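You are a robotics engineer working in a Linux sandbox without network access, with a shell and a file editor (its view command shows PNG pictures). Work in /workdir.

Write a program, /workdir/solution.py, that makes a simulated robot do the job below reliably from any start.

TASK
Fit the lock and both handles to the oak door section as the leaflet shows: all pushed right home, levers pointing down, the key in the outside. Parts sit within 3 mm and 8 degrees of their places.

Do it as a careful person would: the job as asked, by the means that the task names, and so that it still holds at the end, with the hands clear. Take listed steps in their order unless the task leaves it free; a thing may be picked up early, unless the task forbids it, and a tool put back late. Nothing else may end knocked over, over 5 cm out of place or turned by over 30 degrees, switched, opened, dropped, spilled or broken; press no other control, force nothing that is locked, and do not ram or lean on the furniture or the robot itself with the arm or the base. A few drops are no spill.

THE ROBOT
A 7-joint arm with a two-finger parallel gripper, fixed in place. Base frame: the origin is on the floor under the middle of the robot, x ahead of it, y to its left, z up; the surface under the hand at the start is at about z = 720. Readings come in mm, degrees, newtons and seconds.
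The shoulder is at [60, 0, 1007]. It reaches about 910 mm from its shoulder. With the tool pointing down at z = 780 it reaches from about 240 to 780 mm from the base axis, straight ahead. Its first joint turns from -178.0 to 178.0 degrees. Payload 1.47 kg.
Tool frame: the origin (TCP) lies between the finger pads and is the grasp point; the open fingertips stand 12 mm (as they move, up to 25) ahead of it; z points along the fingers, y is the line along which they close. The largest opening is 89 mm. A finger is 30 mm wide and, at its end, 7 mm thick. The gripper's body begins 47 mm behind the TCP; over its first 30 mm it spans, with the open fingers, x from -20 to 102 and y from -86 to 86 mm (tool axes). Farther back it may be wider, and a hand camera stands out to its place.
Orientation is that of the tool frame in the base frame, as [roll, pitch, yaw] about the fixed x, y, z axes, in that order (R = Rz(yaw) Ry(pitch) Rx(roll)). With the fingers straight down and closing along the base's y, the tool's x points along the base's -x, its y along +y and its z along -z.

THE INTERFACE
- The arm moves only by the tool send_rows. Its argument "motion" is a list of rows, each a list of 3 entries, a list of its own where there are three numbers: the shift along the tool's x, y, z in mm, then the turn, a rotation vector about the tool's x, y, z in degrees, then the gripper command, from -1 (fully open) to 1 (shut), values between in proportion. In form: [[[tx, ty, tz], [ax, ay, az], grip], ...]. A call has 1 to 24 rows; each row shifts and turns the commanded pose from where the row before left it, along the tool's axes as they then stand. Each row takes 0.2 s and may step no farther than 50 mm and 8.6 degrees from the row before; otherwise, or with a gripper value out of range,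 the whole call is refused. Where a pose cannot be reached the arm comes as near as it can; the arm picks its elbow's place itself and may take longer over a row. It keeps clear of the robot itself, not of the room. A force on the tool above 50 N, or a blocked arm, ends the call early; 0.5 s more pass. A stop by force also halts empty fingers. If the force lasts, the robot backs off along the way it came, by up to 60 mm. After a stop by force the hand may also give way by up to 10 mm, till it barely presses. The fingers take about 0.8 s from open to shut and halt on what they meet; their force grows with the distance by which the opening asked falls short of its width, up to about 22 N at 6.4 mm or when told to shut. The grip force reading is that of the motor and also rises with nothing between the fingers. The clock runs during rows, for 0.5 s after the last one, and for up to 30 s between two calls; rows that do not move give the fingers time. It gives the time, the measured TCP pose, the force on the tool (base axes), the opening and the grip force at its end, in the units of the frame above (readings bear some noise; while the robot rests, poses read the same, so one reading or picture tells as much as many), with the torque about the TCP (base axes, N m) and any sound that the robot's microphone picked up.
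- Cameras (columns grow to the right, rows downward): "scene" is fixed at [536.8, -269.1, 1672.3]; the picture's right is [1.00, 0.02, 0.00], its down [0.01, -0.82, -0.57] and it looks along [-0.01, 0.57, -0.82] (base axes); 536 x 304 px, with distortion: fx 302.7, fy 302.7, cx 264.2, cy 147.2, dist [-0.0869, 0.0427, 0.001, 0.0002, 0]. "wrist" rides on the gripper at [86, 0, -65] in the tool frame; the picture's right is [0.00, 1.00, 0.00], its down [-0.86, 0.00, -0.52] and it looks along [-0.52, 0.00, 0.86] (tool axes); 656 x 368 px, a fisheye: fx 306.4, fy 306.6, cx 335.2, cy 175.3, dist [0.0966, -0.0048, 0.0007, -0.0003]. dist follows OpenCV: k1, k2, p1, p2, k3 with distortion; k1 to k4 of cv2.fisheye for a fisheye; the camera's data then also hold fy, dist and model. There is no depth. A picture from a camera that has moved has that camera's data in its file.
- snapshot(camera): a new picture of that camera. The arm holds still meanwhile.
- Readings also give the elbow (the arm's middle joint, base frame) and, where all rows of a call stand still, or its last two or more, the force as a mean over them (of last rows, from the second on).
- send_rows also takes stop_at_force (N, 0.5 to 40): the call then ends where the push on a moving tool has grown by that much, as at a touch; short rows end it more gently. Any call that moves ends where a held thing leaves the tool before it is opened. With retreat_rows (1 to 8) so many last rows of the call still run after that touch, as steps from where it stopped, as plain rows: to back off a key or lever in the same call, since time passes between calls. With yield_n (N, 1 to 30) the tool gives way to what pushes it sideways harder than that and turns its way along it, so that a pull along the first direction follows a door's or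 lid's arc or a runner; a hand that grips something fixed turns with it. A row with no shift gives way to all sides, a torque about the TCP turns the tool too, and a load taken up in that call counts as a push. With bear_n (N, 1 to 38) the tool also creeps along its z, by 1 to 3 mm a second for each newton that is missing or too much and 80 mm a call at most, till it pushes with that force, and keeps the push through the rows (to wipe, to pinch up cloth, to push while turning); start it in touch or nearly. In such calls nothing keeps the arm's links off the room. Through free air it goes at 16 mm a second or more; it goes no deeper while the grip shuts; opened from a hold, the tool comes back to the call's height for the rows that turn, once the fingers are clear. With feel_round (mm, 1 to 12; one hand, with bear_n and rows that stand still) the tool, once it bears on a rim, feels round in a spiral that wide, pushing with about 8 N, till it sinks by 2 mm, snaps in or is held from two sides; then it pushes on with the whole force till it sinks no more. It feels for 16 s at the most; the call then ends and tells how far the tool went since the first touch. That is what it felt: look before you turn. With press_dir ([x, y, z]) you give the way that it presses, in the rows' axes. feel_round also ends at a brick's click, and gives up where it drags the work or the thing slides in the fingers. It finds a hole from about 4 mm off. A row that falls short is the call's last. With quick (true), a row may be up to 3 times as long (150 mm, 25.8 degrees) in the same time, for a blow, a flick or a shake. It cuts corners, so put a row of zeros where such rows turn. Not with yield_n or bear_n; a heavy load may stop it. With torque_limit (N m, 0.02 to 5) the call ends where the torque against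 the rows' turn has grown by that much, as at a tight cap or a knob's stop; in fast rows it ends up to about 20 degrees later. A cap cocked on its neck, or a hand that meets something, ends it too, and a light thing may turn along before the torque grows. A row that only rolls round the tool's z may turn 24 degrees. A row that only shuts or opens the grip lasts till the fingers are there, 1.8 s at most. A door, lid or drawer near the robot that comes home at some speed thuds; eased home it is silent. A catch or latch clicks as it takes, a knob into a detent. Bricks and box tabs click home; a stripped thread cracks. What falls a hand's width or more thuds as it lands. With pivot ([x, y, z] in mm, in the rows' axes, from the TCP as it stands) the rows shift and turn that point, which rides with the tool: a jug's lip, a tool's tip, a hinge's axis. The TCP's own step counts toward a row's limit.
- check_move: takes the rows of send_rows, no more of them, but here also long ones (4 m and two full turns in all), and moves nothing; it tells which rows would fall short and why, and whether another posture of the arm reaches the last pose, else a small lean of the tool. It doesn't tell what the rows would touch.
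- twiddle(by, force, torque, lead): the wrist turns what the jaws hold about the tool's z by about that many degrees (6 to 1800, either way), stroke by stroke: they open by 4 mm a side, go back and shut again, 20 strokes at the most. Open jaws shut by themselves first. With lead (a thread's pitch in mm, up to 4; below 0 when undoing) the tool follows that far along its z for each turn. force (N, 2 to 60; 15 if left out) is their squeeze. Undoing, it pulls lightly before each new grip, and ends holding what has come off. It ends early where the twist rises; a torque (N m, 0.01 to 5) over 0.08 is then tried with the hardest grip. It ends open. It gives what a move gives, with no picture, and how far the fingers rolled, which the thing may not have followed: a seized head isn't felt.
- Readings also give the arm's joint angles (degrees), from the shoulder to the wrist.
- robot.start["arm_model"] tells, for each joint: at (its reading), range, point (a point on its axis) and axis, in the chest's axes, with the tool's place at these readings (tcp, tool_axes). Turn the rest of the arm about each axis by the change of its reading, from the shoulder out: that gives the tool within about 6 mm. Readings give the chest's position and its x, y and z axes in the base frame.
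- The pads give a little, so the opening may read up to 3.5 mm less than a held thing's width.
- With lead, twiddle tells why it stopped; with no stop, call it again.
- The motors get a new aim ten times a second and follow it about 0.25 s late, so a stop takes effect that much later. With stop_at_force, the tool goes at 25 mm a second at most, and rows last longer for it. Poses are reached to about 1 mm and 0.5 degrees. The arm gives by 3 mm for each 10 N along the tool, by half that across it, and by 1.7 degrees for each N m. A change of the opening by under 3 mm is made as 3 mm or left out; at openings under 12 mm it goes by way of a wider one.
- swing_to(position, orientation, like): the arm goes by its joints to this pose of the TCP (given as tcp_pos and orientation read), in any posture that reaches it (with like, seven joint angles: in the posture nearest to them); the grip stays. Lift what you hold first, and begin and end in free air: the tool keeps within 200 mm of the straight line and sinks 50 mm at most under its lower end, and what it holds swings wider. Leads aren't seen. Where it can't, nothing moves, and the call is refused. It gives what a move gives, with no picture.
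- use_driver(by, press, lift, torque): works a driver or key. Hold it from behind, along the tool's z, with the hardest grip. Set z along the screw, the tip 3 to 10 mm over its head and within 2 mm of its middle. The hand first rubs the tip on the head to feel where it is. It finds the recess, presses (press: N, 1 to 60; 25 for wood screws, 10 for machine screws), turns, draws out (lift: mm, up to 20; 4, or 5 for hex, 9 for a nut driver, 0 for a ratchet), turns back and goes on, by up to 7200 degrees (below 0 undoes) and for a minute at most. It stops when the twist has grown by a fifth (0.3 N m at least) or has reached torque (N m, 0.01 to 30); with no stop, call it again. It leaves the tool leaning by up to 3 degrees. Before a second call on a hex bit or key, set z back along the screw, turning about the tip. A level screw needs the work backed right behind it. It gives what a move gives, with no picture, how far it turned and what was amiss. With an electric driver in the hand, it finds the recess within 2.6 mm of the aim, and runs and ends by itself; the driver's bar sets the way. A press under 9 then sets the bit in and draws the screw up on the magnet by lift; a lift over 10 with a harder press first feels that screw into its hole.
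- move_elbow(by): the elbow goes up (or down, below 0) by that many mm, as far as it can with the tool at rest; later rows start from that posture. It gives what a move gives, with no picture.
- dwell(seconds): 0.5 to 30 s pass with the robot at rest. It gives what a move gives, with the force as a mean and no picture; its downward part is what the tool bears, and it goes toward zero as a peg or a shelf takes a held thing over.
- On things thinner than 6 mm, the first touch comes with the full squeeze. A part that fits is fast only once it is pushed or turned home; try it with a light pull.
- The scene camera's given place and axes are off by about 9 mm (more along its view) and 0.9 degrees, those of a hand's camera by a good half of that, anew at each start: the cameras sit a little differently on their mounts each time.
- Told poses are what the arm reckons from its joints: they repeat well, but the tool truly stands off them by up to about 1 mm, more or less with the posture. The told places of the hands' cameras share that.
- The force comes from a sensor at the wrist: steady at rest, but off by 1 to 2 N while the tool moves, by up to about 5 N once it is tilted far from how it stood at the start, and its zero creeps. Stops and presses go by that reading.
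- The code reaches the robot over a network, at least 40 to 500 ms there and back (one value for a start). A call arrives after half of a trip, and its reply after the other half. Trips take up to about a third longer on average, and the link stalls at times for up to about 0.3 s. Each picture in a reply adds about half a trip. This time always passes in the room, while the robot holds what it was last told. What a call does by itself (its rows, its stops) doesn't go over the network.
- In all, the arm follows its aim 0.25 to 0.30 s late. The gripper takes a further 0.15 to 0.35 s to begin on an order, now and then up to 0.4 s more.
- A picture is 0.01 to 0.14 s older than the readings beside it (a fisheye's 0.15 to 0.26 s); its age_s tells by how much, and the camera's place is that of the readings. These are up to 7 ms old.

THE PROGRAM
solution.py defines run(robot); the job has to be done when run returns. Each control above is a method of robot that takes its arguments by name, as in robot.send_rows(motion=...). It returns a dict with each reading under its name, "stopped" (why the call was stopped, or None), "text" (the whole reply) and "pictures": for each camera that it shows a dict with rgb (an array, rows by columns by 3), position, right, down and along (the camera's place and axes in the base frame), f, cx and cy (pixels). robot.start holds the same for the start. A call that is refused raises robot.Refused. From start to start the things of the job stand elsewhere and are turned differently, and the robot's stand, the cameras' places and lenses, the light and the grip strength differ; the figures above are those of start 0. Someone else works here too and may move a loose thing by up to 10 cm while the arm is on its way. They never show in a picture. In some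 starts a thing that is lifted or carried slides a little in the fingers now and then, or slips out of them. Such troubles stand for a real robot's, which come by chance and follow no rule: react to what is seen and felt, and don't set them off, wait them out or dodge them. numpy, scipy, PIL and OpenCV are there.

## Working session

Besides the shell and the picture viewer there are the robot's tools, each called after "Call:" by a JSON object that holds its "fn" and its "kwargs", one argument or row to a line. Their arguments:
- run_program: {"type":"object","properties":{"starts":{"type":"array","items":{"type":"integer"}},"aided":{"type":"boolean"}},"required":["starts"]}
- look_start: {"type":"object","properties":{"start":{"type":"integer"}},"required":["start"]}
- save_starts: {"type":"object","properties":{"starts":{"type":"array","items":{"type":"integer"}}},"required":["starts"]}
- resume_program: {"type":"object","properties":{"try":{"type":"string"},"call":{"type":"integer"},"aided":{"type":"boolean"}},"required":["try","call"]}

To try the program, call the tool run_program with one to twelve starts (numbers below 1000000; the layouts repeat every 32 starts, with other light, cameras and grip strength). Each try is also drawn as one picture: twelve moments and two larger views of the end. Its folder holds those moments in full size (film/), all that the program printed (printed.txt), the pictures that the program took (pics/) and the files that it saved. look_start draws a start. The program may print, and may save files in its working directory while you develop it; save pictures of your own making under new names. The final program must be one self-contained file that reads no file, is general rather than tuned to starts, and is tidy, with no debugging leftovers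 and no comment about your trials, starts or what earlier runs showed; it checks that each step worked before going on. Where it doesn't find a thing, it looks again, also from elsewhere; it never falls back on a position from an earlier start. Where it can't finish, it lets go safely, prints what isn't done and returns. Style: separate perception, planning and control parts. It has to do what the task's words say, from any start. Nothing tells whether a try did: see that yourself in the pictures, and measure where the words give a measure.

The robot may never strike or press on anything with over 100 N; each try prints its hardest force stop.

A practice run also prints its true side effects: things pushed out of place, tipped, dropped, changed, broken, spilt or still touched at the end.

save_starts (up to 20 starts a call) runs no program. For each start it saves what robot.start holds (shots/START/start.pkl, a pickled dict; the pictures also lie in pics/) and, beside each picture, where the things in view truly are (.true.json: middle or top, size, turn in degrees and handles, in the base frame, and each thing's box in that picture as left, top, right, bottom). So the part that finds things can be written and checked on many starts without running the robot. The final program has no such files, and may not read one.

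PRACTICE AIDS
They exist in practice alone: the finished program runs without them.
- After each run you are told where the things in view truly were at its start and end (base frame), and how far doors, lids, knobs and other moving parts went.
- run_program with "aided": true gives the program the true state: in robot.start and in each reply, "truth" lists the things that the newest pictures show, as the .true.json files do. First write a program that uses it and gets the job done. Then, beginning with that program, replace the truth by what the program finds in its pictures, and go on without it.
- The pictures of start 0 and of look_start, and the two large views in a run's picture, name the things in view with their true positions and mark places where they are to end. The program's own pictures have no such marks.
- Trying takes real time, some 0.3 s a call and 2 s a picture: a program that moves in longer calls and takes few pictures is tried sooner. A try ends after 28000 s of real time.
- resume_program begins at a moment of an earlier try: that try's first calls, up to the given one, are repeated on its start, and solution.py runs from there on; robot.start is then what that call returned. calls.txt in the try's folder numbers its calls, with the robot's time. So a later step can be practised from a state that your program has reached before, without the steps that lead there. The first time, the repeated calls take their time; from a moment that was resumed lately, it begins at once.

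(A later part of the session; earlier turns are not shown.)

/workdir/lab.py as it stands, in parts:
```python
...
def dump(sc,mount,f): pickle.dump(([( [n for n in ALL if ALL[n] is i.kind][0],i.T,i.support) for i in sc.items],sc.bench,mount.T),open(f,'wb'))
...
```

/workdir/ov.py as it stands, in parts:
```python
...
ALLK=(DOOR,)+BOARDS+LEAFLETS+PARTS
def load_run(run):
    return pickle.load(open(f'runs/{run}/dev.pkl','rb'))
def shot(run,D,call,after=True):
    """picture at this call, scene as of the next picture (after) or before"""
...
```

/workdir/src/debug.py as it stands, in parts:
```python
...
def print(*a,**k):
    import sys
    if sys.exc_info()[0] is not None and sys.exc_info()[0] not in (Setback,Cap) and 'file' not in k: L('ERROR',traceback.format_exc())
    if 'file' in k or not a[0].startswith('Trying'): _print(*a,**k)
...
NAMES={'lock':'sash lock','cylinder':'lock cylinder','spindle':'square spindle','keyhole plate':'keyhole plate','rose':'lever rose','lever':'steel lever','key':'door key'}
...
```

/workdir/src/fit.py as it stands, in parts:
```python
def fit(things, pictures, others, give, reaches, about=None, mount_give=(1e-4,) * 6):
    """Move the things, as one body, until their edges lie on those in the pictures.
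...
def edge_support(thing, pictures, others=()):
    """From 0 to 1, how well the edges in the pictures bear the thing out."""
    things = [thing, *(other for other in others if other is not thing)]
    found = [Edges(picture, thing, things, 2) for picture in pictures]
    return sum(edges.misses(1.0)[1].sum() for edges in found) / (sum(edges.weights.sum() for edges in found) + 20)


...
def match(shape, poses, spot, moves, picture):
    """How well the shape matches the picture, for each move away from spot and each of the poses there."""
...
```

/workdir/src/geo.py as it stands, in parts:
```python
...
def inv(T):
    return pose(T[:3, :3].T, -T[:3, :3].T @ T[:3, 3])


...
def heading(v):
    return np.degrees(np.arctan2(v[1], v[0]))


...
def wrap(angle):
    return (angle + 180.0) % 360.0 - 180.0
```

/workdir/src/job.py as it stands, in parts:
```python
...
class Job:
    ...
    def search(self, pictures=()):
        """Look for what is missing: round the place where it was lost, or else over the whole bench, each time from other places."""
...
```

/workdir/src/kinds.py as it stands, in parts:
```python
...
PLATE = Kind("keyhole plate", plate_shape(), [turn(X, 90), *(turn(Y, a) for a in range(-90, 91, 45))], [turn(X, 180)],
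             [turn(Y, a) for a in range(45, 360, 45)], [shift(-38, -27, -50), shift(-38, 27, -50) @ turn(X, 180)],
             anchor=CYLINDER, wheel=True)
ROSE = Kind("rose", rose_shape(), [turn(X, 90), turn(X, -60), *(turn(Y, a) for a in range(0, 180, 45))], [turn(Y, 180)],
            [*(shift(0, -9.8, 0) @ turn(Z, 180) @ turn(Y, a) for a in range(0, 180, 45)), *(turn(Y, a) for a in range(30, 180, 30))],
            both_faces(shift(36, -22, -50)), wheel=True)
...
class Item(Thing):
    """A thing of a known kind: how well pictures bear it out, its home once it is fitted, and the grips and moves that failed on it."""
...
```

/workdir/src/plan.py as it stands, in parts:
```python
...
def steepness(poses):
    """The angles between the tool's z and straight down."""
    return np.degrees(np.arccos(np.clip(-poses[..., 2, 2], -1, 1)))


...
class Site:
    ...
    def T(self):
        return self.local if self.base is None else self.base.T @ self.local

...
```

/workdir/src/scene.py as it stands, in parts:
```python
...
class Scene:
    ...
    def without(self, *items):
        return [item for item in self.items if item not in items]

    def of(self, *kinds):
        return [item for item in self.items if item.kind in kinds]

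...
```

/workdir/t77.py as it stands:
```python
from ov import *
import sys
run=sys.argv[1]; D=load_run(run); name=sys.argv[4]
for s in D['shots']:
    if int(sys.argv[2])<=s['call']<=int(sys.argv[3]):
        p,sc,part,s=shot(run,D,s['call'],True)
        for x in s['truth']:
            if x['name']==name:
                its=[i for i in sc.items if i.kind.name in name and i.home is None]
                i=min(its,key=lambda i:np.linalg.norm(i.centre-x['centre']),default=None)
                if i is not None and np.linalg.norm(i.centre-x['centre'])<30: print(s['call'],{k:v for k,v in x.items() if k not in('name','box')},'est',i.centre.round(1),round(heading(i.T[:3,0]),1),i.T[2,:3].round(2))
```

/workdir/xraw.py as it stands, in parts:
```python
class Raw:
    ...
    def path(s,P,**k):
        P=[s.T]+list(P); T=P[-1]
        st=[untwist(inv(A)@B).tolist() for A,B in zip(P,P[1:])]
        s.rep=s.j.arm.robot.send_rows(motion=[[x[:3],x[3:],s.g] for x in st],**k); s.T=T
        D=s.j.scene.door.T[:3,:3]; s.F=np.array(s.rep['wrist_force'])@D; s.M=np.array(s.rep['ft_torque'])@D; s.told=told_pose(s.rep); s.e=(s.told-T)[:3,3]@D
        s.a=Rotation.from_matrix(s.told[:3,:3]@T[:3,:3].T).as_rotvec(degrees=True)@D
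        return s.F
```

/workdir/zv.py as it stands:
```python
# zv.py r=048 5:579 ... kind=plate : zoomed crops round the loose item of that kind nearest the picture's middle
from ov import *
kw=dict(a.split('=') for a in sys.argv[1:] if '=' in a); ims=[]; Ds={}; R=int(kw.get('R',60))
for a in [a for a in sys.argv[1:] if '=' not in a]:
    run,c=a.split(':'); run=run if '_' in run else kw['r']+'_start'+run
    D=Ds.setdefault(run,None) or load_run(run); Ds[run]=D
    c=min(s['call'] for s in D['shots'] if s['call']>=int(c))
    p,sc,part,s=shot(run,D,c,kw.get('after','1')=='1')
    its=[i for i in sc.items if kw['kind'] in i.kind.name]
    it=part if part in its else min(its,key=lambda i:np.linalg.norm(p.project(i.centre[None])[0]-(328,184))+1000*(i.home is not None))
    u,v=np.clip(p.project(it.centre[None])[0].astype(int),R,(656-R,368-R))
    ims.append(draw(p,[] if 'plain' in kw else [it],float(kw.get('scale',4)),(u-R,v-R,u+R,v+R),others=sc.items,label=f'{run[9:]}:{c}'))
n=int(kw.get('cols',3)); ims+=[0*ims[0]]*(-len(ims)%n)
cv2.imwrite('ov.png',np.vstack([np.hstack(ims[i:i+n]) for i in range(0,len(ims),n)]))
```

View /workdir/ov.png

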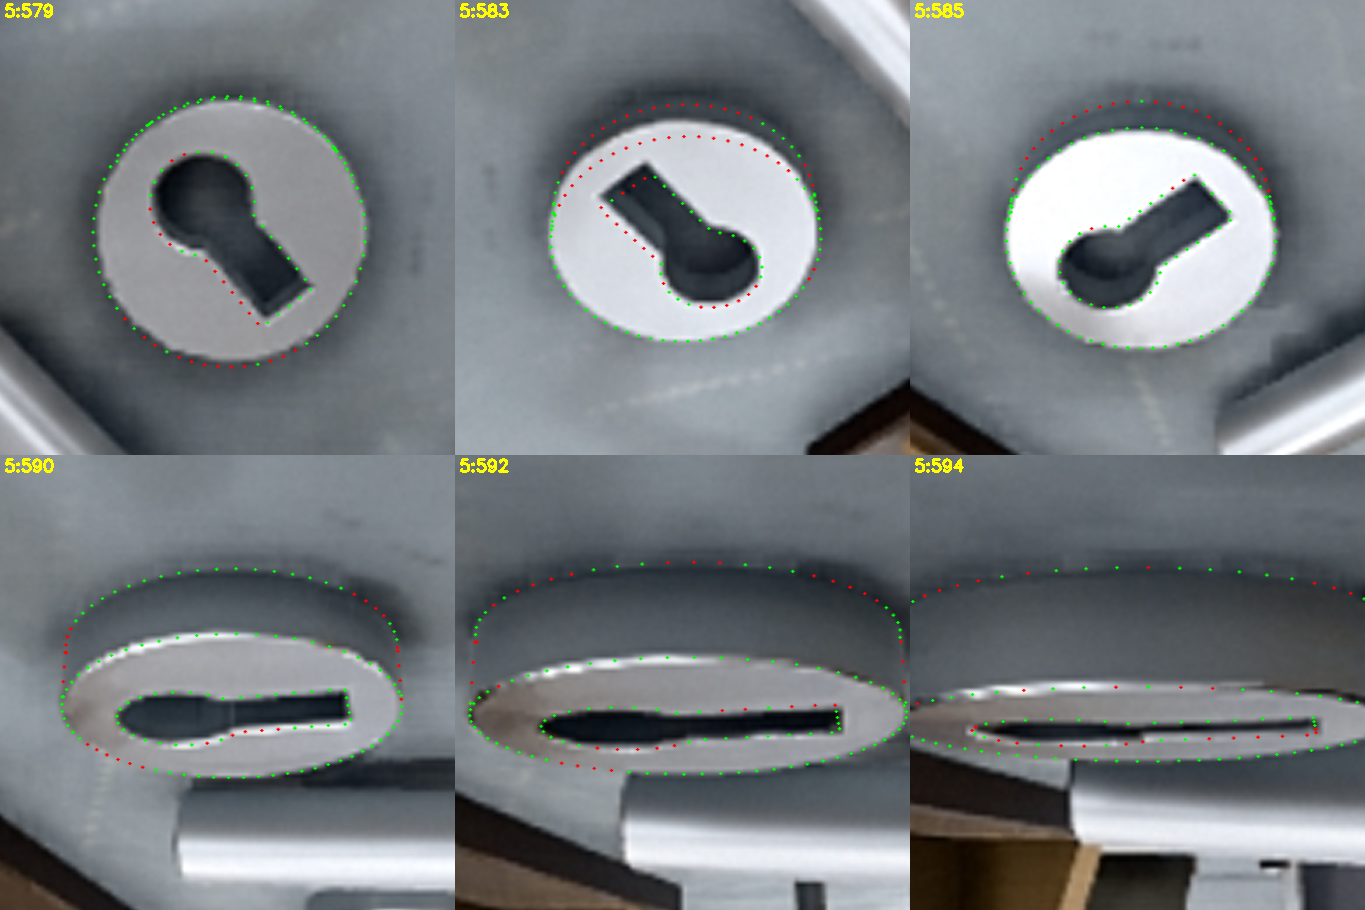

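```bash
cd /workdir && cat > t78.py <<'E'
from ov import *
import re
for d in sorted(glob.glob('runs/04[0-9]_*')):
    run=d[5:]
    if not os.path.exists(d+'/dev.pkl'): continue
    L=open(d+'/log.txt').read().split('\n'); D=None; cur=None
    for n,l in enumerate(L):
        m=re.match(r'\[(\d+)\] == (.*?) at',l)
        if m: cur=m.group(2); c0=int(m.group(1)); plan=''
        if ' plan HOME' in l: plan=l
        if cur=='keyhole plate' and 'touch 1.5' in l:
            c=int(re.match(r'\[(\d+)',l).group(1)); D=D or load_run(run)
            s=[s for s in D['shots'] if s['call']<c][-1]
            it=s['T']@s['held'][1]
            x=min((x for x in s['truth'] if x['name']=='keyhole plate'),key=lambda x:np.linalg.norm(it[:3,3]-x['centre']),default=None)
            st=steepness(s['T']); m=re.search(r'take (\d+)',plan)
            if st>12 or 'None' in l or (m and int(m.group(1))>12): print(run,c0,c,'take',m and m.group(1),f'steep {st:.0f} closing {np.degrees(np.arcsin(s["T"][2,1])):.0f}','tilt',x and x.get('tilt'),l.split()[-1])
E
python3 t78.py
```

```text
045_start11 641 684 take 30 steep 64 closing -32 tilt 178 0.50
045_start16 906 972 take 36 steep 63 closing -34 tilt 3 0.80
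045_start19 1994 2038 take 35 steep 9 closing -9 tilt 1 1.40
045_start19 2710 2763 take 1 steep 0 closing -0 tilt 0 None
045_start19 2710 2789 take 1 steep 1 closing 1 tilt 3 None
045_start19 3018 3066 take 13 steep 0 closing -0 tilt 0 None
045_start19 3018 3097 take 13 steep 2 closing -1 tilt 2 None
045_start20 840 887 take 36 steep 59 closing -29 tilt 2 0.10
045_start21 2507 2566 take 49 steep 60 closing -0 tilt 1 1.60
048_start29 258 304 take 36 steep 58 closing -18 tilt 2 0.90
048_start5 351 398 take 9 steep 84 closing -69 tilt 0 None
048_start5 351 423 take 9 steep 85 closing -69 tilt 0 None
048_start5 576 636 take 36 steep 54 closing -10 tilt 7 None
048_start5 576 696 take 36 steep 51 closing -3 tilt 3 None
```

```bash
cd /workdir && cat > t79.py <<'E'
from ov import *
for run,c0 in (('045_start11',641),('045_start16',906),('045_start20',840),('048_start29',258),('048_start5',576)):
    D=load_run(run); cs=[s['call'] for s in D['shots'] if s['call']>c0][:6]
    P=[shot(run,D,c,False)[0] for c in cs]; _,sc,_,s=shot(run,D,cs[2],True)
    tr=[x for x in s['truth'] if x['name']=='keyhole plate']
    it=min((i for i in sc.of(PLATE) if i.home is None),key=lambda i:np.linalg.norm(i.centre-D['shots'][[s['call'] for s in D['shots']].index(cs[5])]['T'][:3,3]))
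    x=min(tr,key=lambda x:np.linalg.norm(it.centre-x['centre']))
    out=[]
    for p in P:
        j=Item(PLATE,it.T)
        for _ in range(2): fit([j],[p],sc.without(it),(2,2,0.1,0.1,0.1,8),(6,4,2.5,2))
        out.append(f'{wrap(heading(j.T[:,0])-heading(it.T[:,0])):.1f}({edge_support(j,[p]):.2f})')
    j=Item(PLATE,it.T)
    for _ in range(3): fit([j],P[:3],sc.without(it),(2,2,0.1,0.1,0.1,8),(6,4,2.5,2))
    print(run,round(heading(it.T[:,0]),1),x['yaw'],x.get('tilt'),it.T[2,:3].round(2),*out,'joint',round(wrap(heading(j.T[:,0])-heading(it.T[:,0])),1))
E
python3 t79.py; sed -n 95,181p src/cam.py
```

```text
045_start11 -61.2 -58.0 90 [ 0.  1. -0.] 1.6(0.60) 0.9(0.56) 0.5(0.58) 1.2(0.61) 0.7(0.61) -1.9(0.54) joint 1.3
045_start16 121.0 -60.0 90 [0. 1. 0.] 1.0(0.58) 0.8(0.58) 4.1(0.56) 1.7(0.61) 0.1(0.58) 0.7(0.57) joint 1.6
045_start20 -65.0 -58.0 90 [-0.  1. -0.] -1.9(0.51) 0.6(0.47) -0.4(0.62) 0.3(0.63) 0.6(0.64) 1.2(0.54) joint 0.2
048_start29 79.2 -97.0 90 [0. 1. 0.] 3.1(0.59) -0.4(0.49) -2.0(0.55) -1.7(0.68) -2.4(0.68) -3.7(0.65) joint 1.2
048_start5 -49.6 -45.0 90 [-0.  1.  0.] 1.6(0.64) -0.1(0.62) 0.5(0.64) 6.9(0.53) -2.8(0.50) 11.8(0.54) joint 0.3
            tones, free = (cv2.resize(image, None, fx=1 / scale, fy=1 / scale, interpolation=cv2.INTER_AREA)
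                           for image in (self.tones, self.free.astype(np.float32)))
            gx, gy = (cv2.Scharr(tones, -1, *way, scale=1 / 16) for way in ((1, 0), (0, 1)))
            doubled = ((gy - 1j * gx) ** 2).sum(2) / (np.abs(tones[..., 0]) / 120 + 0.15)
            strength = free ** 2 * np.abs(doubled) / (np.abs(doubled) + 14.0 ** 2)
            layers = [strength * np.cos(np.angle(doubled) - 2 * np.pi * k / EDGE_WAYS).clip(0) ** 2 for k in range(EDGE_WAYS)]
            layers = np.array([cv2.GaussianBlur(cv2.dilate(layer, np.ones((3, 3))), (0, 0), 0.8) for layer in layers])
            layers = np.r_[layers - 0.8 * layers.mean(0), -2 * free * np.moveaxis(colour_misfit(tones), -1, 0)]
            self.maps[scale] = np.pad((60 * layers).astype(np.int8), ((0, 0), (BORDER, BORDER), (BORDER, BORDER)))
        return self.maps[scale]


def colour_misfit(tones):
    """From 0 to 1, how ill these tones suit GREY, YELLOW and RED."""
    red, yellow = (tones[..., k] / (tones[..., 0] + 15) for k in (1, 2))
    return np.stack([(yellow - 0.25) / 0.2, (0.3 - yellow) / 0.15, (0.45 - red) / 0.2], -1).clip(0, 1)


class Edges:
    """A thing's visible edge points in one picture, each with the steps in tone across it."""

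    def __init__(self, picture, thing, things, reach):
        self.picture, self.thing = picture, thing
        points, tangents = thing.shape.edges(apply(inv(thing.T), picture.eye))
        seen = picture.visible(apply(thing.T, points), things)
        pixels = picture.project(apply(thing.T, points))
        along = picture.project(apply(thing.T, points + tangents)) - pixels
        seen &= np.linalg.norm(along, axis=1) > 0.15
        self.rounded = np.flatnonzero(seen) >= len(thing.shape.points)
        self.weights = np.where(self.rounded, picture.side_weight, 1.0)
        self.points, self.origin, along = points[seen], pixels[seen], unit(along[seen])
        self.normals = along @ np.array([[0.0, 1], [-1, 0]])
        self.offsets, self.strengths = np.zeros((2, len(self.points), 4))
        if len(self.points):
            self.find_steps(along, reach)

    def smeared(self, lines, along, shifts):
        """The mean tones on these lines of pixels as they are shifted along the edge."""
        pixels = lines + np.reshape(shifts, (-1, 1, 1, 1)) * along[:, None]
        return self.picture.sample(pixels.reshape(-1, *lines.shape[1:])).reshape(*pixels.shape[:3], 3).mean(0)

    def find_steps(self, along, reach):
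        across = np.arange(-reach - 1.5, reach + 1.6, 0.5)
        lines = self.origin[:, None] + across[:, None] * self.normals[:, None]
        profile = self.smeared(lines, along, (-1.3, 0, 1.3))
        light = np.abs(profile[..., :1]) / 120 + 0.15
        change = profile[:, 2:] - profile[:, :-2]
        if self.rounded.any():              # polished rods have highlights within, so their sides are told by hue
            wide = self.smeared(lines[self.rounded], along[self.rounded], np.arange(-4.5, 5, 1.5))
            hue = wide / (wide[..., :1] + 15)
            change[self.rounded, :, 1:] = 600 * light[self.rounded, 1:-1] * (hue[:, 2:, 1:] - hue[:, :-2, 1:])
            change[self.rounded, :, 0] *= 0.2
        step = np.linalg.norm(change / np.sqrt(light[:, 1:-1]), axis=2)
        before, at, after = step[:, :-2], step[:, 1:-1], step[:, 2:]
        peaks = np.where((at > before) & (at >= after) & (at > 3.0), at, 0)
        place = across[2:-2] + 0.25 * (before - after) / np.minimum(before - 2 * at + after, -1e-6)
        best = np.argsort(-peaks, 1)[:, :4]
        self.offsets = np.take_along_axis(place, best, 1).clip(-reach - 1, reach + 1)
        self.strengths = np.take_along_axis(peaks, best, 1)

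    def misses(self, spread):
        """Each point's way in pixels to its likeliest step, and the trust in that step."""
        moved = np.sum((self.picture.project(apply(self.thing.T, self.points)) - self.origin) * self.normals, 1)
        ways = self.offsets - moved[:, None]
        trust = self.strengths ** 2 / (self.strengths ** 2 + 8.0 ** 2) * np.exp(-0.5 * (ways / spread) ** 2)
        best = np.argmax(trust * self.strengths ** 0.5, 1)[:, None]
        return np.take_along_axis(ways, best, 1)[:, 0], self.weights * np.take_along_axis(trust, best, 1)[:, 0]

    def agreement(self):
        """From 0 to 1, how well steps lie on the edges, on all sides of the thing, once the picture is shifted a little to suit."""
        ways = self.offsets - (JITTERS @ self.normals.T)[..., None]
        trust = (self.strengths ** 2 / (self.strengths ** 2 + 8.0 ** 2) * np.exp(-0.5 * ways ** 2)).max(2)
        weights = 1 / np.exp(-0.5 * cdist(self.origin, self.origin, "sqeuclidean") / 1.5 ** 2).sum(1)
        outward = self.normals * np.where(np.sum(self.normals * (self.origin - self.origin.mean(0)), 1) < 0, -1, 1)[:, None]
        sides = (heading(outward.T) % 360 // 45).astype(int)
        shares, trusted = np.bincount(sides, weights), np.bincount(sides, weights * trust[np.argmax(trust @ weights)])
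        return np.average(np.cbrt(trusted / shares.clip(1e-9)), weights=shares) ** 3

    def slopes(self, about):
        """How the points move across their edges with a twist of the thing in the frame about, and of the camera."""
        points = apply(inv(about) @ self.thing.T, self.points)
        to_camera = inv(self.picture.camera) @ about
        local = apply(to_camera, points)
        rate = np.sum((self.picture.pixels(local[:, None] + 0.01 * np.eye(3)) - self.picture.pixels(local)[:, None])
                      * self.normals[:, None], 2) / 0.01
        own = rate @ to_camera[:3, :3]
        return np.c_[own, np.radians(np.cross(points, own)), -rate, -np.radians(np.cross(local, rate))]
```

```bash
cd /workdir && cat > t80.py <<'E'
from ov import *
import re
rows=[]
for d in sorted(glob.glob('runs/04[0-9]_*')):
    run=d[5:]
    if not os.path.exists(d+'/dev.pkl'): continue
    D=load_run(run); S=D['shots']; L=open(d+'/log.txt').read()
    seq=[]
    for s in S+[dict(held=None)]:
        if s['held']: seq.append(s)
        elif seq:
            k=ALLK[seq[0]['state']['items'][seq[0]['held'][0]][0]]
            if k in (PLATE,ROSE):
                roll=lambda T:np.degrees(np.arctan2(*inv(T)[[2,0],1]))
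                if abs(inv(seq[0]['held'][1])[1,1])<0.5:
                    r0=roll(seq[0]['held'][1]); r1=roll(seq[-1]['held'][1])
                    s1=seq[-1]; it=s1['T']@s1['held'][1]
                    x=min((x for x in s1['truth'] if x['name']==NAMES[k.name]),key=lambda x:np.linalg.norm(it[:3,3]-x['centre']),default=None)
                    m=re.search(r'\[%d\]   aim \[.*?\] \[(.*?)\]'%s1['call'],L)
                    aim=m and float(m.group(1).split()[1])
                    rows.append((k.name[:4],round((r0+90)%180-90),round(wrap(r1-r0),1),[s['width'] for s in seq][:3],x and x.get('tilt'),aim,it[2,2].round(3),run,s1['call']))
            seq=[]
pickle.dump(rows,open('discs.pkl','wb'))
from collections import defaultdict
g=defaultdict(list)
for r in rows: g[r[0],abs(r[1])].append(r)
for k in sorted(g):
    R=g[k]; print(k,len(R),'w',np.round(np.mean([r[3][0] for r in R]),2),np.round(np.mean([r[3][-1] for r in R]),2),' '.join(f"{r[2]*np.sign(r[1]+.1):.0f}/{r[4] if abs(r[6])>0.99 else '-'}" for r in R[:14]))
E
python3 t80.py
```

```text
('keyh', 0) 38 w 49.64 49.64 -0/0 0/0 0/0 0/1 -0/1 -0/1 -0/1 -1/1 0/1 -0/1 -0/1 -1/3 -1/3 -2/-
('keyh', 1) 26 w 49.6 49.6 0/0 1/0 0/1 0/1 -1/1 -0/0 0/0 -0/1 -0/1 0/1 -0/1 1/1 0/1 -0/1
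('keyh', 2) 2 w 49.9 49.9 1/1 0/2
('keyh', 3) 1 w 50.0 50.0 1/0
('keyh', 9) 1 w 50.4 50.4 -0/1
('keyh', 10) 5 w 50.26 50.12 -0/2 -0/1 0/3 0/1 -7/3
('keyh', 11) 1 w 50.3 50.3 6/2
('keyh', 29) 1 w 50.3 50.3 -0/2
('keyh', 30) 3 w 50.4 50.4 2/178 4/3 -2/-
('keyh', 40) 2 w 50.15 50.15 0/- -0/-
('keyh', 41) 3 w 50.07 50.07 -1/- 0/- 1/-
('keyh', 42) 2 w 49.8 49.8 2/- 1/-
('keyh', 49) 3 w 49.9 49.9 -0/- 1/- -0/-
('keyh', 58) 1 w 50.6 50.6 0/-
('keyh', 59) 2 w 50.6 50.6 -0/- 0/-
('keyh', 60) 3 w 50.23 50.23 1/- -0/- 1/-
('keyh', 61) 2 w 50.15 50.15 -1/- -2/-
('keyh', 63) 2 w 49.9 49.9 1/- 1/-
('keyh', 69) 2 w 49.7 49.7 -0/- -2/-
('keyh', 70) 2 w 49.75 49.6 -1/0 -0/-
('rose', 0) 75 w 49.7 49.68 0/1 0/1 0/0 0/179 -0/180 -0/1 0/1 0/1 0/2 -0/0 0/1 0/1 0/0 0/3
('rose', 10) 31 w 50.27 50.25 0/1 -0/14 0/3 0/- 0/- 0/179 -0/180 0/180 -0/180 -0/180 -0/180 0/1 -0/7 0/1
('rose', 20) 14 w 50.03 46.93 -0/- -0/5 0/- 0/180 0/- 0/- -0/- 0/1 -0/5 -0/10 0/- -0/- 0/1 -0/-
('rose', 30) 15 w 50.16 50.16 -0/- 0/- -0/180 -0/- 0/- 0/180 -0/180 0/- 0/- 0/- 0/- 0/- 0/180 0/1
('rose', 40) 21 w 50.16 50.16 -0/- -0/- 0/- 0/- 0/- -0/- 0/- -0/- -0/- -0/- 0/- -0/- 0/- 0/-
('rose', 50) 7 w 50.01 50.01 0/- 0/- 0/- -0/- 0/- -0/- 0/-
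('rose', 60) 9 w 50.23 50.23 -0/- -0/- 0/- -0/- 0/- -0/- 0/- 0/- 0/-
('rose', 70) 5 w 50.06 50.06 -0/- 0/180 -0/- -0/- -0/-
('rose', 80) 3 w 50.07 50.07 -0/- 0/180 -0/0
('rose', 81) 1 w 50.6 50.6 0/-
('rose', 90) 4 w 50.02 50.02 0/180 -0/180 0/- -0/180
```

```bash
cd /workdir && W=150 ./lg 048_start29 425 1400 "confirm\|reg \|held 0\|anchor\|picked\|  aim\|route None" | awk 'NR<=175'
```

```text
[431]  inspect 4 keyhol1 0.54 -0.1(0.2) cylind0 0.62 -0.3(-0.1) spindl0 0.53 -0.8(-0.9) lock0 0.63 -0.2(0.1) keyhol0 0.53 -0.6(0.0) PROUD [] LOST [] 3
[431] == rose at [-131. -324.   34.] clock 918 cpu 268 wall 1710
[440]  review 3 cylind 0.64 d0.4/0 key 0.70 d0.5/0 rose 0.48 d0.4/4 2s
[440]  plan HOME1 c1.3 take 3/-124 0.0 leave 0/93 0.9 sh1 3s
[453]  carry HOME1 c1.0 take - leave 0/93 1.0 sh1
[454]    stop: row 13: the held thing left the tool; the commanded pose is now the measured one F [ 0.6 -0.2  0.6] ['heard: thud']
[459] SETBACK the rose slipped from the fingers
[459] == search ['rose'] ['rose']
[466]  review 3 cylind 0.62 d0.5/0 key 0.29 d5.6/3 lever 0.47 d0.3/0 2s
[466]  found rose 0.71 [ -48. -237.   18.] up[-0.  -0.9  0.4] e13 27s
[466] == rose at [ -48. -237.   18.] clock 996 cpu 303 wall 1820
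[472]  review 3 cylind 0.61 d0.4/0 key 0.25 d1.6/16 GONE rose 0.72 d0.5/3 1s
[472] == search ['key'] ['key']
[481]  review 6 cylind 0.64 d0.1/0 lever 0.49 d0.2/0 rose 0.73 d0.1/2 9s
[481]   tumbled key 82 0.58 e1 51s
[481]  found key 0.58 [ -50. -304.   21.] up[-0.8  0.   0.5] e1 83s
[481] SETBACK something is not where it was
[481] == rose at [153. 187.  33.] clock 1056 cpu 397 wall 2051
[488]  review 3 lock b 0.65 d0.7/0 rose 0.45 d1.3/3 2s
[488]  plan HOME0 c1.8 take 12/-176 0.0 leave 10/-79 1.1 sh1 8s
[501]  carry HOME0 c1.5 take - leave 10/-78 1.5 sh2
[509]   touch 0.6 1.80 
[517]   touch 0.6 2.70 
[526]   lead 2.0 -> 12.1 F [-0.1 -0.4 -0.7] off [-0.3 -0.1  0.8]
[528]   touch 1.5 0.20 
[532]  push rose 10
[535]   slide stop 39.5 short F [-0.2 -0.5  0.6]
[541]   slide stop 7.7 short F [-0.  -1.1  0.3]
[542]   press 10 moved [0.3 8.1 0.4] left [ 0.2  2.6 -0.3]
[548]  inspect 2 cylind0 0.57 -0.3(-0.1) spindl0 0.49 -0.8(-0.9) lock0 0.61 -0.2(0.1) rose0 0.62 0.4(0.0) keyhol0 0.56 -0.7(0.0) PROUD [] LOST [] 1s
[548] == rose at [ -48. -237.   17.] clock 1240 cpu 411 wall 2240
[554]  review 3 cylind 0.61 d0.3/0 rose 0.72 d0.4/7 key 0.60 d0.5/1 1s
[554]  plan HOME1 c3.4 take 39/-112 0.0 leave 30/92 1.4 sh2 4s
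[568]  carry HOME1 c1.7 take - leave 30/92 1.3 sh2
[588]   touch 0.6 None 
[605]   touch 0.6 None 
[607] SETBACK the rose has moved far in the fingers
[608]  parking st[ 12. 121.  25.] c0.4 take - leave 30/8 0.0 sh0 0s
[615]   lead -6.0 -> 0.9 F [-0.1 -0.3  0.4] off [-0.  0.  0.]
[629]  inspect 4 keyhol1 0.53 -0.0(0.2) cylind0 0.62 -0.4(-0.1) spindl0 0.53 -0.8(-0.9) lock0 0.62 -0.2(0.1) rose0 0.62 0.4(0.0) keyhol0 0.53 -0.6(0.0
[629] == rose at [ 11. 120.  26.] clock 1388 cpu 426 wall 2396
[635]  review 3 lock b 0.63 d0.2/0 lever 0.46 d0.2/1 rose 0.40 d11.8/180 5s
[635]   tumbled rose 9 0.40 e1 7s
[635]  plan st[ -68. -120.   25.] c9.8 take 17/-170 1.7 leave 25/4 0.0 sh0 23s
[649]  carry st[ -68. -120.   25.] c1.6 take - leave 25/4 0.0 sh0
[649] SETBACK there is no free way
[650]  parking st[ 10. 121.  25.] c0.2 take - leave 21/123 0.0 sh0 0s
[653]    stop: row 7: the held thing left the tool; the commanded pose is now the measured one F [ 0.3 -0.1  0.1] ['heard: thud']
[658] SETBACK the rose slipped from the fingers
[667]  inspect 4 keyhol1 0.55 -0.0(0.2) cylind0 0.60 -0.4(-0.1) spindl0 0.53 -0.7(-0.9) lock0 0.63 -0.2(0.1) rose0 0.62 0.4(0.0) keyhol0 0.55 -0.8(0.0
[667] == search ['rose'] ['rose']
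[684]  review 7 lock b 0.64 d0.2/0 lever 0.40 d0.3/0 2s
[684]  found rose 0.70 [21. 73.  8.] up[ 0.  -0.9  0.3] e13 19s
[684]  inspect 4 keyhol1 0.56 0.0(0.2) cylind0 0.60 -0.4(-0.1) spindl0 0.53 -0.7(-0.9) lock0 0.63 -0.2(0.1) rose0 0.62 0.4(0.0) keyhol0 0.54 -0.8(0.0)
[684] == rose at [21. 73.  8.] clock 1542 cpu 501 wall 2636
[691]  review 3 rose 0.65 d3.2/12 1s
[691]  plan HOME1 c5.5 take 19/56 0.9 leave 72/36 1.0 sh1 5s
[701] SETBACK the fingers did not close right on the rose
[705] == rose at [21. 74. 10.] clock 1611 cpu 507 wall 2685
[714]  review 3 rose 0.10 d13.6/176 GONE 2s
[714] == search ['rose'] ['rose']
[729]  review 10 lock b 0.61 d1.2/0 leafle 0.65 d1.4/0 lever 0.46 d0.6/0 lever 0.44 d0.3/1 5s
[729]  found rose 0.66 [53. 74.  8.] up[-0.1 -0.9  0.4] e12 29s
[729]  inspect 4 keyhol1 0.54 -0.0(0.2) cylind0 0.59 -0.4(-0.1) spindl0 0.53 -0.8(-0.9) lock0 0.61 -0.2(0.1) rose0 0.58 0.4(0.0) keyhol0 0.55 -0.7(0.0
[729] SETBACK something is not where it was
[729] == rose at [53. 74.  8.] clock 1660 cpu 547 wall 2790
[736]  review 3 rose 0.67 d3.4/10 1s
[736]  plan HOME1 c4.8 take 15/73 0.1 leave 75/59 1.0 sh1 5s
[747]  carry HOME1 c3.5 take - leave 76/57 0.7 sh0
[766]   touch 0.6 None 
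[783]   touch 0.6 None 
[785] SETBACK the rose has moved far in the fingers
[786]  parking NONE 0s
[803]  inspect 4 keyhol1 0.55 -0.0(0.2) cylind0 0.61 -0.4(-0.1) spindl0 0.53 -0.8(-0.9) lock0 0.62 -0.2(0.1) rose0 0.63 0.4(0.0) keyhol0 0.54 -0.8(0.0
[803] == rose at [ 11. 120.   3.] clock 1826 cpu 562 wall 2946
[809]  review 3 lock b 0.63 d1.3/0 lever 0.46 d0.6/0 rose 0.57 d8.1/175 4s
[809]  plan st[-121.  371.   25.] c11.0 take 36/-12 1.1 leave 54/126 1.0 sh0 13s
[824]  carry st[-121.  371.   25.] c3.1 take - leave 54/126 0.9 sh0
[832]   lead -6.0 -> -1.7 F [ 0.8  0.6 -0.1] off [0. 0. 0.]
[836] == rose at [-120.  370.   25.] clock 1925 cpu 586 wall 3050
[849]  review 3 rose 0.40 d1.0/2 1s
[849]   tumbled rose 5 0.40 e1 3s
[849]  plan HOME1 c1.8 take 12/123 0.0 leave 10/93 1.1 sh1 10s
[863]  carry HOME1 c1.1 take - leave 10/93 1.1 sh1
[864]    stop: row 19: the held thing left the tool; the commanded pose is now the measured one F [0.4 0.6 0. ] ['heard: thud']
[869] SETBACK the rose slipped from the fingers
[869] == search ['rose'] ['rose']
[884]  review 7 lock b 0.64 d0.4/0 lever 0.41 d0.5/0 lever 0.42 d0.7/0 3s
[884]  found rose 0.54 [26. 73. 17.] up[ 0.1 -0.8  0.6] e1 22s
[884]  inspect 4 keyhol1 0.54 -0.0(0.2) cylind0 0.58 -0.4(-0.1) spindl0 0.53 -0.8(-0.9) lock0 0.62 -0.2(0.1) rose0 0.61 0.3(0.0) keyhol0 0.53 -0.7(0.0
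[884] == rose at [26. 73. 17.] clock 2046 cpu 634 wall 3183
[891]  review 3 rose 0.59 d2.3/7 1s
[891]  plan HOME1 c4.0 take 19/124 0.0 leave 60/108 1.0 sh1 3s
[905]  carry HOME1 c2.7 take - leave 60/108 0.9 sh1
[911]   touch 0.6 0.10 
[923]   touch 0.6 4.50 
[935]   touch 0.6 0.20 
[943]   touch 0.6 3.20 
[952]   lead 1.0 -> 12.9 F [-1.8  1.1 -1.4] off [-0.3 -0.   2.6]
[953]    stop: row 2: it sank and bears again, or is held from two sides; the commanded pose is now the measured one F [-1.4 -0.4 -1.5] []
[959]   touch 0.6 0.20 
[968]   touch 0.6 2.90 
[977]   lead 1.0 -> 11.7 F [-2.   0.6 -1.3] off [-0.4  0.   3.2]
[978]    stop: row 2: it sank and bears again, or is held from two sides; the commanded pose is now the measured one F [-2.2 -0.7 -0.5] []
[980]   touch 1.5 0.10 
[984]  push rose 10
[995]   slide stop 5.5 short F [0.3 0.4 0.1]
[996]   press 10 moved [ -0.3 -13.2   0.6] left [-0.1 -2.9 -0.6]
[1002]  inspect 2 keyhol1 0.54 -0.1(0.2) cylind0 0.61 -0.4(-0.1) spindl0 0.45 -2.3(-2.3) lock0 0.63 0.0(0.1) rose1 0.57 -0.0(0.4) PROUD ['spindle'] LO
[1002]  push spindle 10
[1011]   press 10 moved [-0.1  9.6 -0. ] left [-0.1  0.5  0.1]
[1021]  inspect 4 keyhol1 0.53 0.0(0.2) cylind0 0.63 -0.4(-0.1) spindl0 0.50 -0.0(-0.2) lock0 0.61 -0.2(0.1) rose0 0.51 -0.4(0.0) keyhol0 0.55 -0.7(-0
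[1021] == lever at [-180. -109.    9.] clock 2325 cpu 648 wall 3455
[1030]  review 3 lever 0.45 d0.9/1 2s
[1030]  plan st[ -98. -246.  124.] c10.9 take 10/-177 1.5 leave 80/14 0.0 sh0 3s
[1035]  review 2  0s
[1049]  carry st[ -98. -246.  124.] c3.2 take - leave 80/14 0.0 sh0
[1059]   lead -1.5 -> 1.1 F [-0.2 -0.4  0.2] off [-0.2  0.2 -0.3]
[1063] == lever at [-124. -233.   72.] clock 2432 cpu 656 wall 3544
[1072]  review 3 lever 0.54 d0.4/0 key 0.51 d4.7/3 2s
[1072]  plan HOME0 c0.0 take 0/-168 0.0 leave 0/-75 0.0 sh0 1s
[1085]  carry HOME0 c0.0 take - leave 0/-76 0.0 sh0
[1086]    stop: row 14: the held thing left the tool; the commanded pose is now the measured one F [ 0.3 -0.9 -0.1] ['heard: thud']
[1091] SETBACK the lever slipped from the fingers
[1091] == search ['lever'] ['lever']
[1106]  review 7 cylind 0.64 d0.7/0 leafle 0.69 d0.9/0 key 0.63 d4.4/4 0s
[1106]  found lever 0.59 [  20. -126.   10.] up[-1. -0.  0.] e2 20s
[1106]  inspect 4 keyhol1 0.54 -0.0(0.2) cylind0 0.63 -0.4(-0.1) spindl0 0.50 -0.1(-0.2) lock0 0.63 -0.2(0.1) rose0 0.50 -0.3(0.0) keyhol0 0.56 -0.9(-
[1106] == lever at [  20. -126.   10.] clock 2524 cpu 684 wall 3633
[1113]  review 3 cylind 0.68 d0.5/0 lever 0.51 d0.9/2 2s
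[1113]  plan st[-61. 263. 123.] c10.9 take 10/-60 1.5 leave 80/-63 0.0 sh0 4s
[1120]  review 2 lock b 0.64 d0.6/0 0s
[1135]  carry st[-61. 262. 123.] c3.2 take - leave 80/-62 0.1 sh0
[1145]   lead -1.5 -> 1.2 F [-0.6 -0.6  0.4] off [ 0.3 -0.2 -0.2]
[1149] == lever at [-39. 244.  72.] clock 2660 cpu 695 wall 3733
[1157]  review 3 lock b 0.61 d0.7/0 lever 0.57 d0.3/0 2s
[1157]  plan HOME0 c0.0 take 0/-61 0.0 leave 0/-75 0.0 sh0 1s
[1170]  carry HOME0 c0.0 take - leave 0/-75 0.0 sh0
[1181]   touch 0.6 3.20 
[1190]   lead 15.0 -> 14.9 F [-0.6 -0.4 -1.4] off [-0.7 -0.   0.2]
[1195]   touch 2 2.30 
[1199]   press 10 moved [-0.4 14.7  1.3] left [ 0.4  3.2 -0.6]
[1201]   touch 1.5 0.30 
[1205]  push lever 10
[1214]   slide stop 8.6 short F [-0.6 -1.6 -0.6]
[1215]   press 10 moved [-0.7  4.8  3.5] left [ 0.4  2.3 -2.4]
[1225]  inspect 4 keyhol1 0.54 0.1(0.2) cylind0 0.63 -0.5(-0.1) spindl0 0.43 0.3(0.5) lock0 0.63 -0.3(0.1) rose0 0.55 0.7(0.0) keyhol0 0.56 -0.8(-0.7)
[1225] == lever at [-121.  213.    9.] clock 2796 cpu 704 wall 3911
[1233]  review 3 lock b 0.63 d0.4/0 lever 0.41 d0.5/0 2s
[1233]   tumbled lever 5 0.41 e0 3s
[1233]  plan st[ 13. 260. 123.] c7.2 take 38/146 1.1 leave 52/107 0.0 sh0 1s
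[1238]  review 2 lock b 0.64 d0.6/0 0s
[1253]  carry st[ 13. 259. 123.] c2.0 take - leave 52/108 0.6 sh0
[1257]   lead 63.0 -> 62.0 F [ 0.7 -0.  -1.4] off [ 0.  -0.4  0.2]
[1262]   lead -1.5 -> 1.4 F [ 0.8 -0.4  0.1] off [-0.3 -0.5 -0. ]
[1266] == lever at [-11. 242.  72.] clock 2897 cpu 715 wall 4000
[1275]  review 3 lock b 0.61 d0.3/0 lever 0.55 d0.1/0 2s
[1275]  plan HOME1 c0.0 take 0/-165 0.0 leave 2/89 0.0 sh0 1s
[1288]  carry HOME1 c0.0 take - leave 2/89 0.0 sh0
[1301]   touch 0.6 3.60 
[1310]   lead 0.0 -> 0.8 F [-1.3  2.1 -0.3] off [-0.2 -0.4  0.2]
[1312] CAP
[1385] Traceback (most recent call last):
[1385] END clock 3174 cpu 796 wall 4744
```

```bash
cd /workdir && sed -n 48,73p src/models.py; cat xdrop.py
```

```text
    shape = Shape(5).tint(YELLOW, (-110, 0, -20), (110, 0, -20), 16)
    shape.box(-135, 135, -64.8, 64.8, -DOOR_HEIGHT, -179.5).box(-120, 120, -22, 22, -180, -115, edges=False)
    shape.box(-119.7, 119.7, -22.1, 22.1, -115.2, 0).mark(rectangle(-95.5, 95.5, -11.2, 11.2), 0)
    for side in (-1, 1):
        for outline in (arc((36, -50), 8.7), arc((17, -50), 3.25), arc((55, -50), 3.25), keyhole((-30, -50), 9.2, -55.3, 5.75)):
            shape.mark(outline, side * 22.1, ALONG_Y, 2.5)
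        shape.mark(rectangle(-65.3, 5.3, -106.5, -88), side * 22.1, ALONG_Y)
        gusset = np.array([[22.1, -89.9], [31.9, -89.9], [60.5, -179.5], [22.1, -179.5]]) * (side, 1)
        shape.prism(gusset, 89.7, 112.2, ALONG_X).prism(gusset, -112.2, -89.7, ALONG_X)
    return shape


def board_shape(row):
    """A parts board with a lever block and two disc slots in a row at this y; origin on its top."""
    shape = Shape(5).tint(YELLOW, (-140, 0, 0), (140, 0, 0)).tint(YELLOW, (-60, -80, 0), (-60, 80, 0))
    shape.box(-154.8, 154.8, -89.9, 89.9, -BOARD_THICKNESS, 0).box(-124.8, -85.1, row - 19.8, row + 19.8, 0, 56.5)
    shape.mark(arc((-105, row), 10.3, 22.5, 382.5, 9), 56.5, spacing=2.5)
    for x in (20, 110):
        shape.box(x - 30.1, x + 30.1, row - 13.2, row + 13.2, 0, 12.2).mark(rectangle(x - 21.9, x + 21.9, row - 5.2, row + 5.2), 12.2)
    return shape


def lock_board_shape():
    return board_shape(-45).box(-49.7, 109.9, 33.8, 66.8, 0, 28).mark(rectangle(-40.8, 101, 42.2, 58.4), 28)



# ---- practice only: let parts fall on purpose, to exercise the recovery ----
import random
class S: left=None; count=Counter(); per=1; rng=random.Random(); skip=set(); kinds=None
_pick=Job.pick
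def pick(job,part,move):
    S.left=None
    _pick(job,part,move)
    if S.count[part.kind]<S.per*(len(part.kind.homes)+1)//2 and S.rng.random()<0.85:
        n=S.rng.random(); S.left=int(45*n) if move.site is not None and move.site.home is not None else int(28*n)
Job.pick=pick
_send=Arm.send
def send(arm,poses,**o):
    job=G.job
    if job.load and S.left is not None and not o:
        if S.left<len(poses):
            k=S.left; S.left=None; S.count[job.load.part.kind]+=1
            rows,goal=[],arm.goal; w=min(arm.width+14,FULL_OPENING)
            for i,T in enumerate(poses[:k+3]):
                st=untwist(inv(goal)@T); rows.append([st[:3].round(1).tolist(),st[3:].round(2).tolist(),1.0 if i<k-2 else 1-2*w/FULL_OPENING]); goal=goal@twist(rows[-1][0]+rows[-1][1])
            rows=rows[:22]+[[[0,0,0],[0,0,0],1-2*w/FULL_OPENING]]*2
            arm.note(arm.robot.send_rows(motion=rows)); L('DROP',job.load.part.kind.name,dl(arm.tool))
            _send(arm,[arm.goal]*3); return False
        S.left-=len(poses)
    return _send(arm,poses,**o)
Arm.send=send
_asm=Job.assemble
def assemble(job):
    global STEPS
    while not _asm(job):
        kinds=job.next_step(); L('FAILED',[k.name for k in kinds])
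        if not kinds: return False
        job.withdraw(); job.searches=9
        STEPS=[tuple(k for k in ks if k not in kinds and not (SPINDLE in kinds and k is LEVER) and not (CYLINDER in kinds and k in (KEY,PLATE))) for ks in STEPS]
        if LOCK in kinds: return False
    return True
Job.assemble=assemble
```

```bash
cd /workdir && python3 zv.py r=048 kind=rose 29:550 29:552 29:554 29:686 29:689 29:691 29:731 29:734 29:736 29:886 29:889 29:891 R=60 scale=3 cols=6; python3 t77.py 048_start29 548 568 "lever rose";  python3 t77.py 048_start29 686 692 "lever rose"; python3 t77.py 048_start29 886 892 "lever rose"
```

```text
548 {'centre': [575.0, 87.0, 749.0], 'size': [23.0, 50.0, 50.0], 'yaw': 84.0, 'tilt': 79, 'foot_top_z': [726.0, 772.0]} est [575.6  92.2 736.9] -8.6 [-0.02 -0.93  0.36]
550 {'centre': [575.0, 87.0, 749.0], 'size': [23.0, 50.0, 50.0], 'yaw': 84.0, 'tilt': 79, 'foot_top_z': [726.0, 772.0]} est [575.6  92.2 736.9] -8.6 [-0.02 -0.93  0.36]
552 {'centre': [575.0, 87.0, 749.0], 'size': [23.0, 50.0, 50.0], 'yaw': 84.0, 'tilt': 79, 'foot_top_z': [726.0, 772.0]} est [575.6  92.2 736.9] -8.6 [-0.02 -0.93  0.36]
554 {'centre': [575.0, 87.0, 749.0], 'size': [23.0, 50.0, 50.0], 'yaw': 84.0, 'tilt': 79, 'foot_top_z': [726.0, 772.0]} est [575.7  92.  737.1] -14.8 [-0.06 -0.93  0.36]
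559 {'centre': [575.0, 87.0, 749.0], 'size': [23.0, 50.0, 50.0], 'yaw': 84.0, 'tilt': 79, 'foot_top_z': [726.0, 772.0]} est [575.6  92.2 737.1] -14.8 [-0.06 -0.93  0.36]
561 {'centre': [575.0, 87.0, 749.0], 'size': [23.0, 50.0, 50.0], 'yaw': 84.0, 'tilt': 79, 'foot_top_z': [726.0, 772.0]} est [575.6  92.2 736.9] -14.8 [-0.06 -0.93  0.36]
563 {'centre': [575.0, 87.0, 749.0], 'size': [23.0, 50.0, 50.0], 'yaw': 84.0, 'tilt': 79, 'foot_top_z': [726.0, 772.0]} est [575.7  92.2 736.9] -14.9 [-0.06 -0.93  0.36]
566 {'centre': [575.0, 87.0, 749.0], 'size': [23.0, 50.0, 50.0], 'yaw': 84.0, 'tilt': 79, 'foot_top_z': [726.0, 772.0]} est [575.7  92.2 736.9] -14.9 [-0.06 -0.93  0.36]
568 {'centre': [575.0, 87.0, 794.0], 'size': [23.0, 50.0, 50.0], 'yaw': 84.0, 'tilt': 79, 'foot_top_z': [770.0, 817.0]} est [575.3  91.8 781.4] -14.9 [-0.06 -0.93  0.37]
687 {'centre': [402.0, 363.0, 740.0], 'size': [23.0, 50.0, 50.0], 'yaw': -45.0, 'tilt': 110, 'foot_top_z': [718.0, 761.0]} est [405.  359.9 727.9] -132.0 [ 0.   -0.95  0.31]
689 {'centre': [402.0, 363.0, 740.0], 'size': [23.0, 50.0, 50.0], 'yaw': -45.0, 'tilt': 110, 'foot_top_z': [718.0, 761.0]} est [405.  359.9 727.9] -132.0 [ 0.   -0.95  0.31]
691 {'centre': [402.0, 363.0, 740.0], 'size': [23.0, 50.0, 50.0], 'yaw': -45.0, 'tilt': 110, 'foot_top_z': [718.0, 761.0]} est [405.6 359.6 731. ] -130.2 [ 0.   -0.87  0.5 ]
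887 {'centre': [409.0, 364.0, 736.0], 'size': [23.0, 50.0, 50.0], 'yaw': 150.0, 'tilt': 127, 'foot_top_z': [705.0, 767.0]} est [409.  364.  737.2] -112.2 [ 0.12 -0.76  0.63]
889 {'centre': [409.0, 364.0, 736.0], 'size': [23.0, 50.0, 50.0], 'yaw': 150.0, 'tilt': 127, 'foot_top_z': [705.0, 767.0]} est [409.  364.  737.2] -112.2 [ 0.12 -0.76  0.63]
891 {'centre': [409.0, 364.0, 736.0], 'size': [23.0, 50.0, 50.0], 'yaw': 150.0, 'tilt': 127, 'foot_top_z': [705.0, 767.0]} est [409.2 364.  734.9] -107.5 [ 0.2  -0.76  0.62]
```

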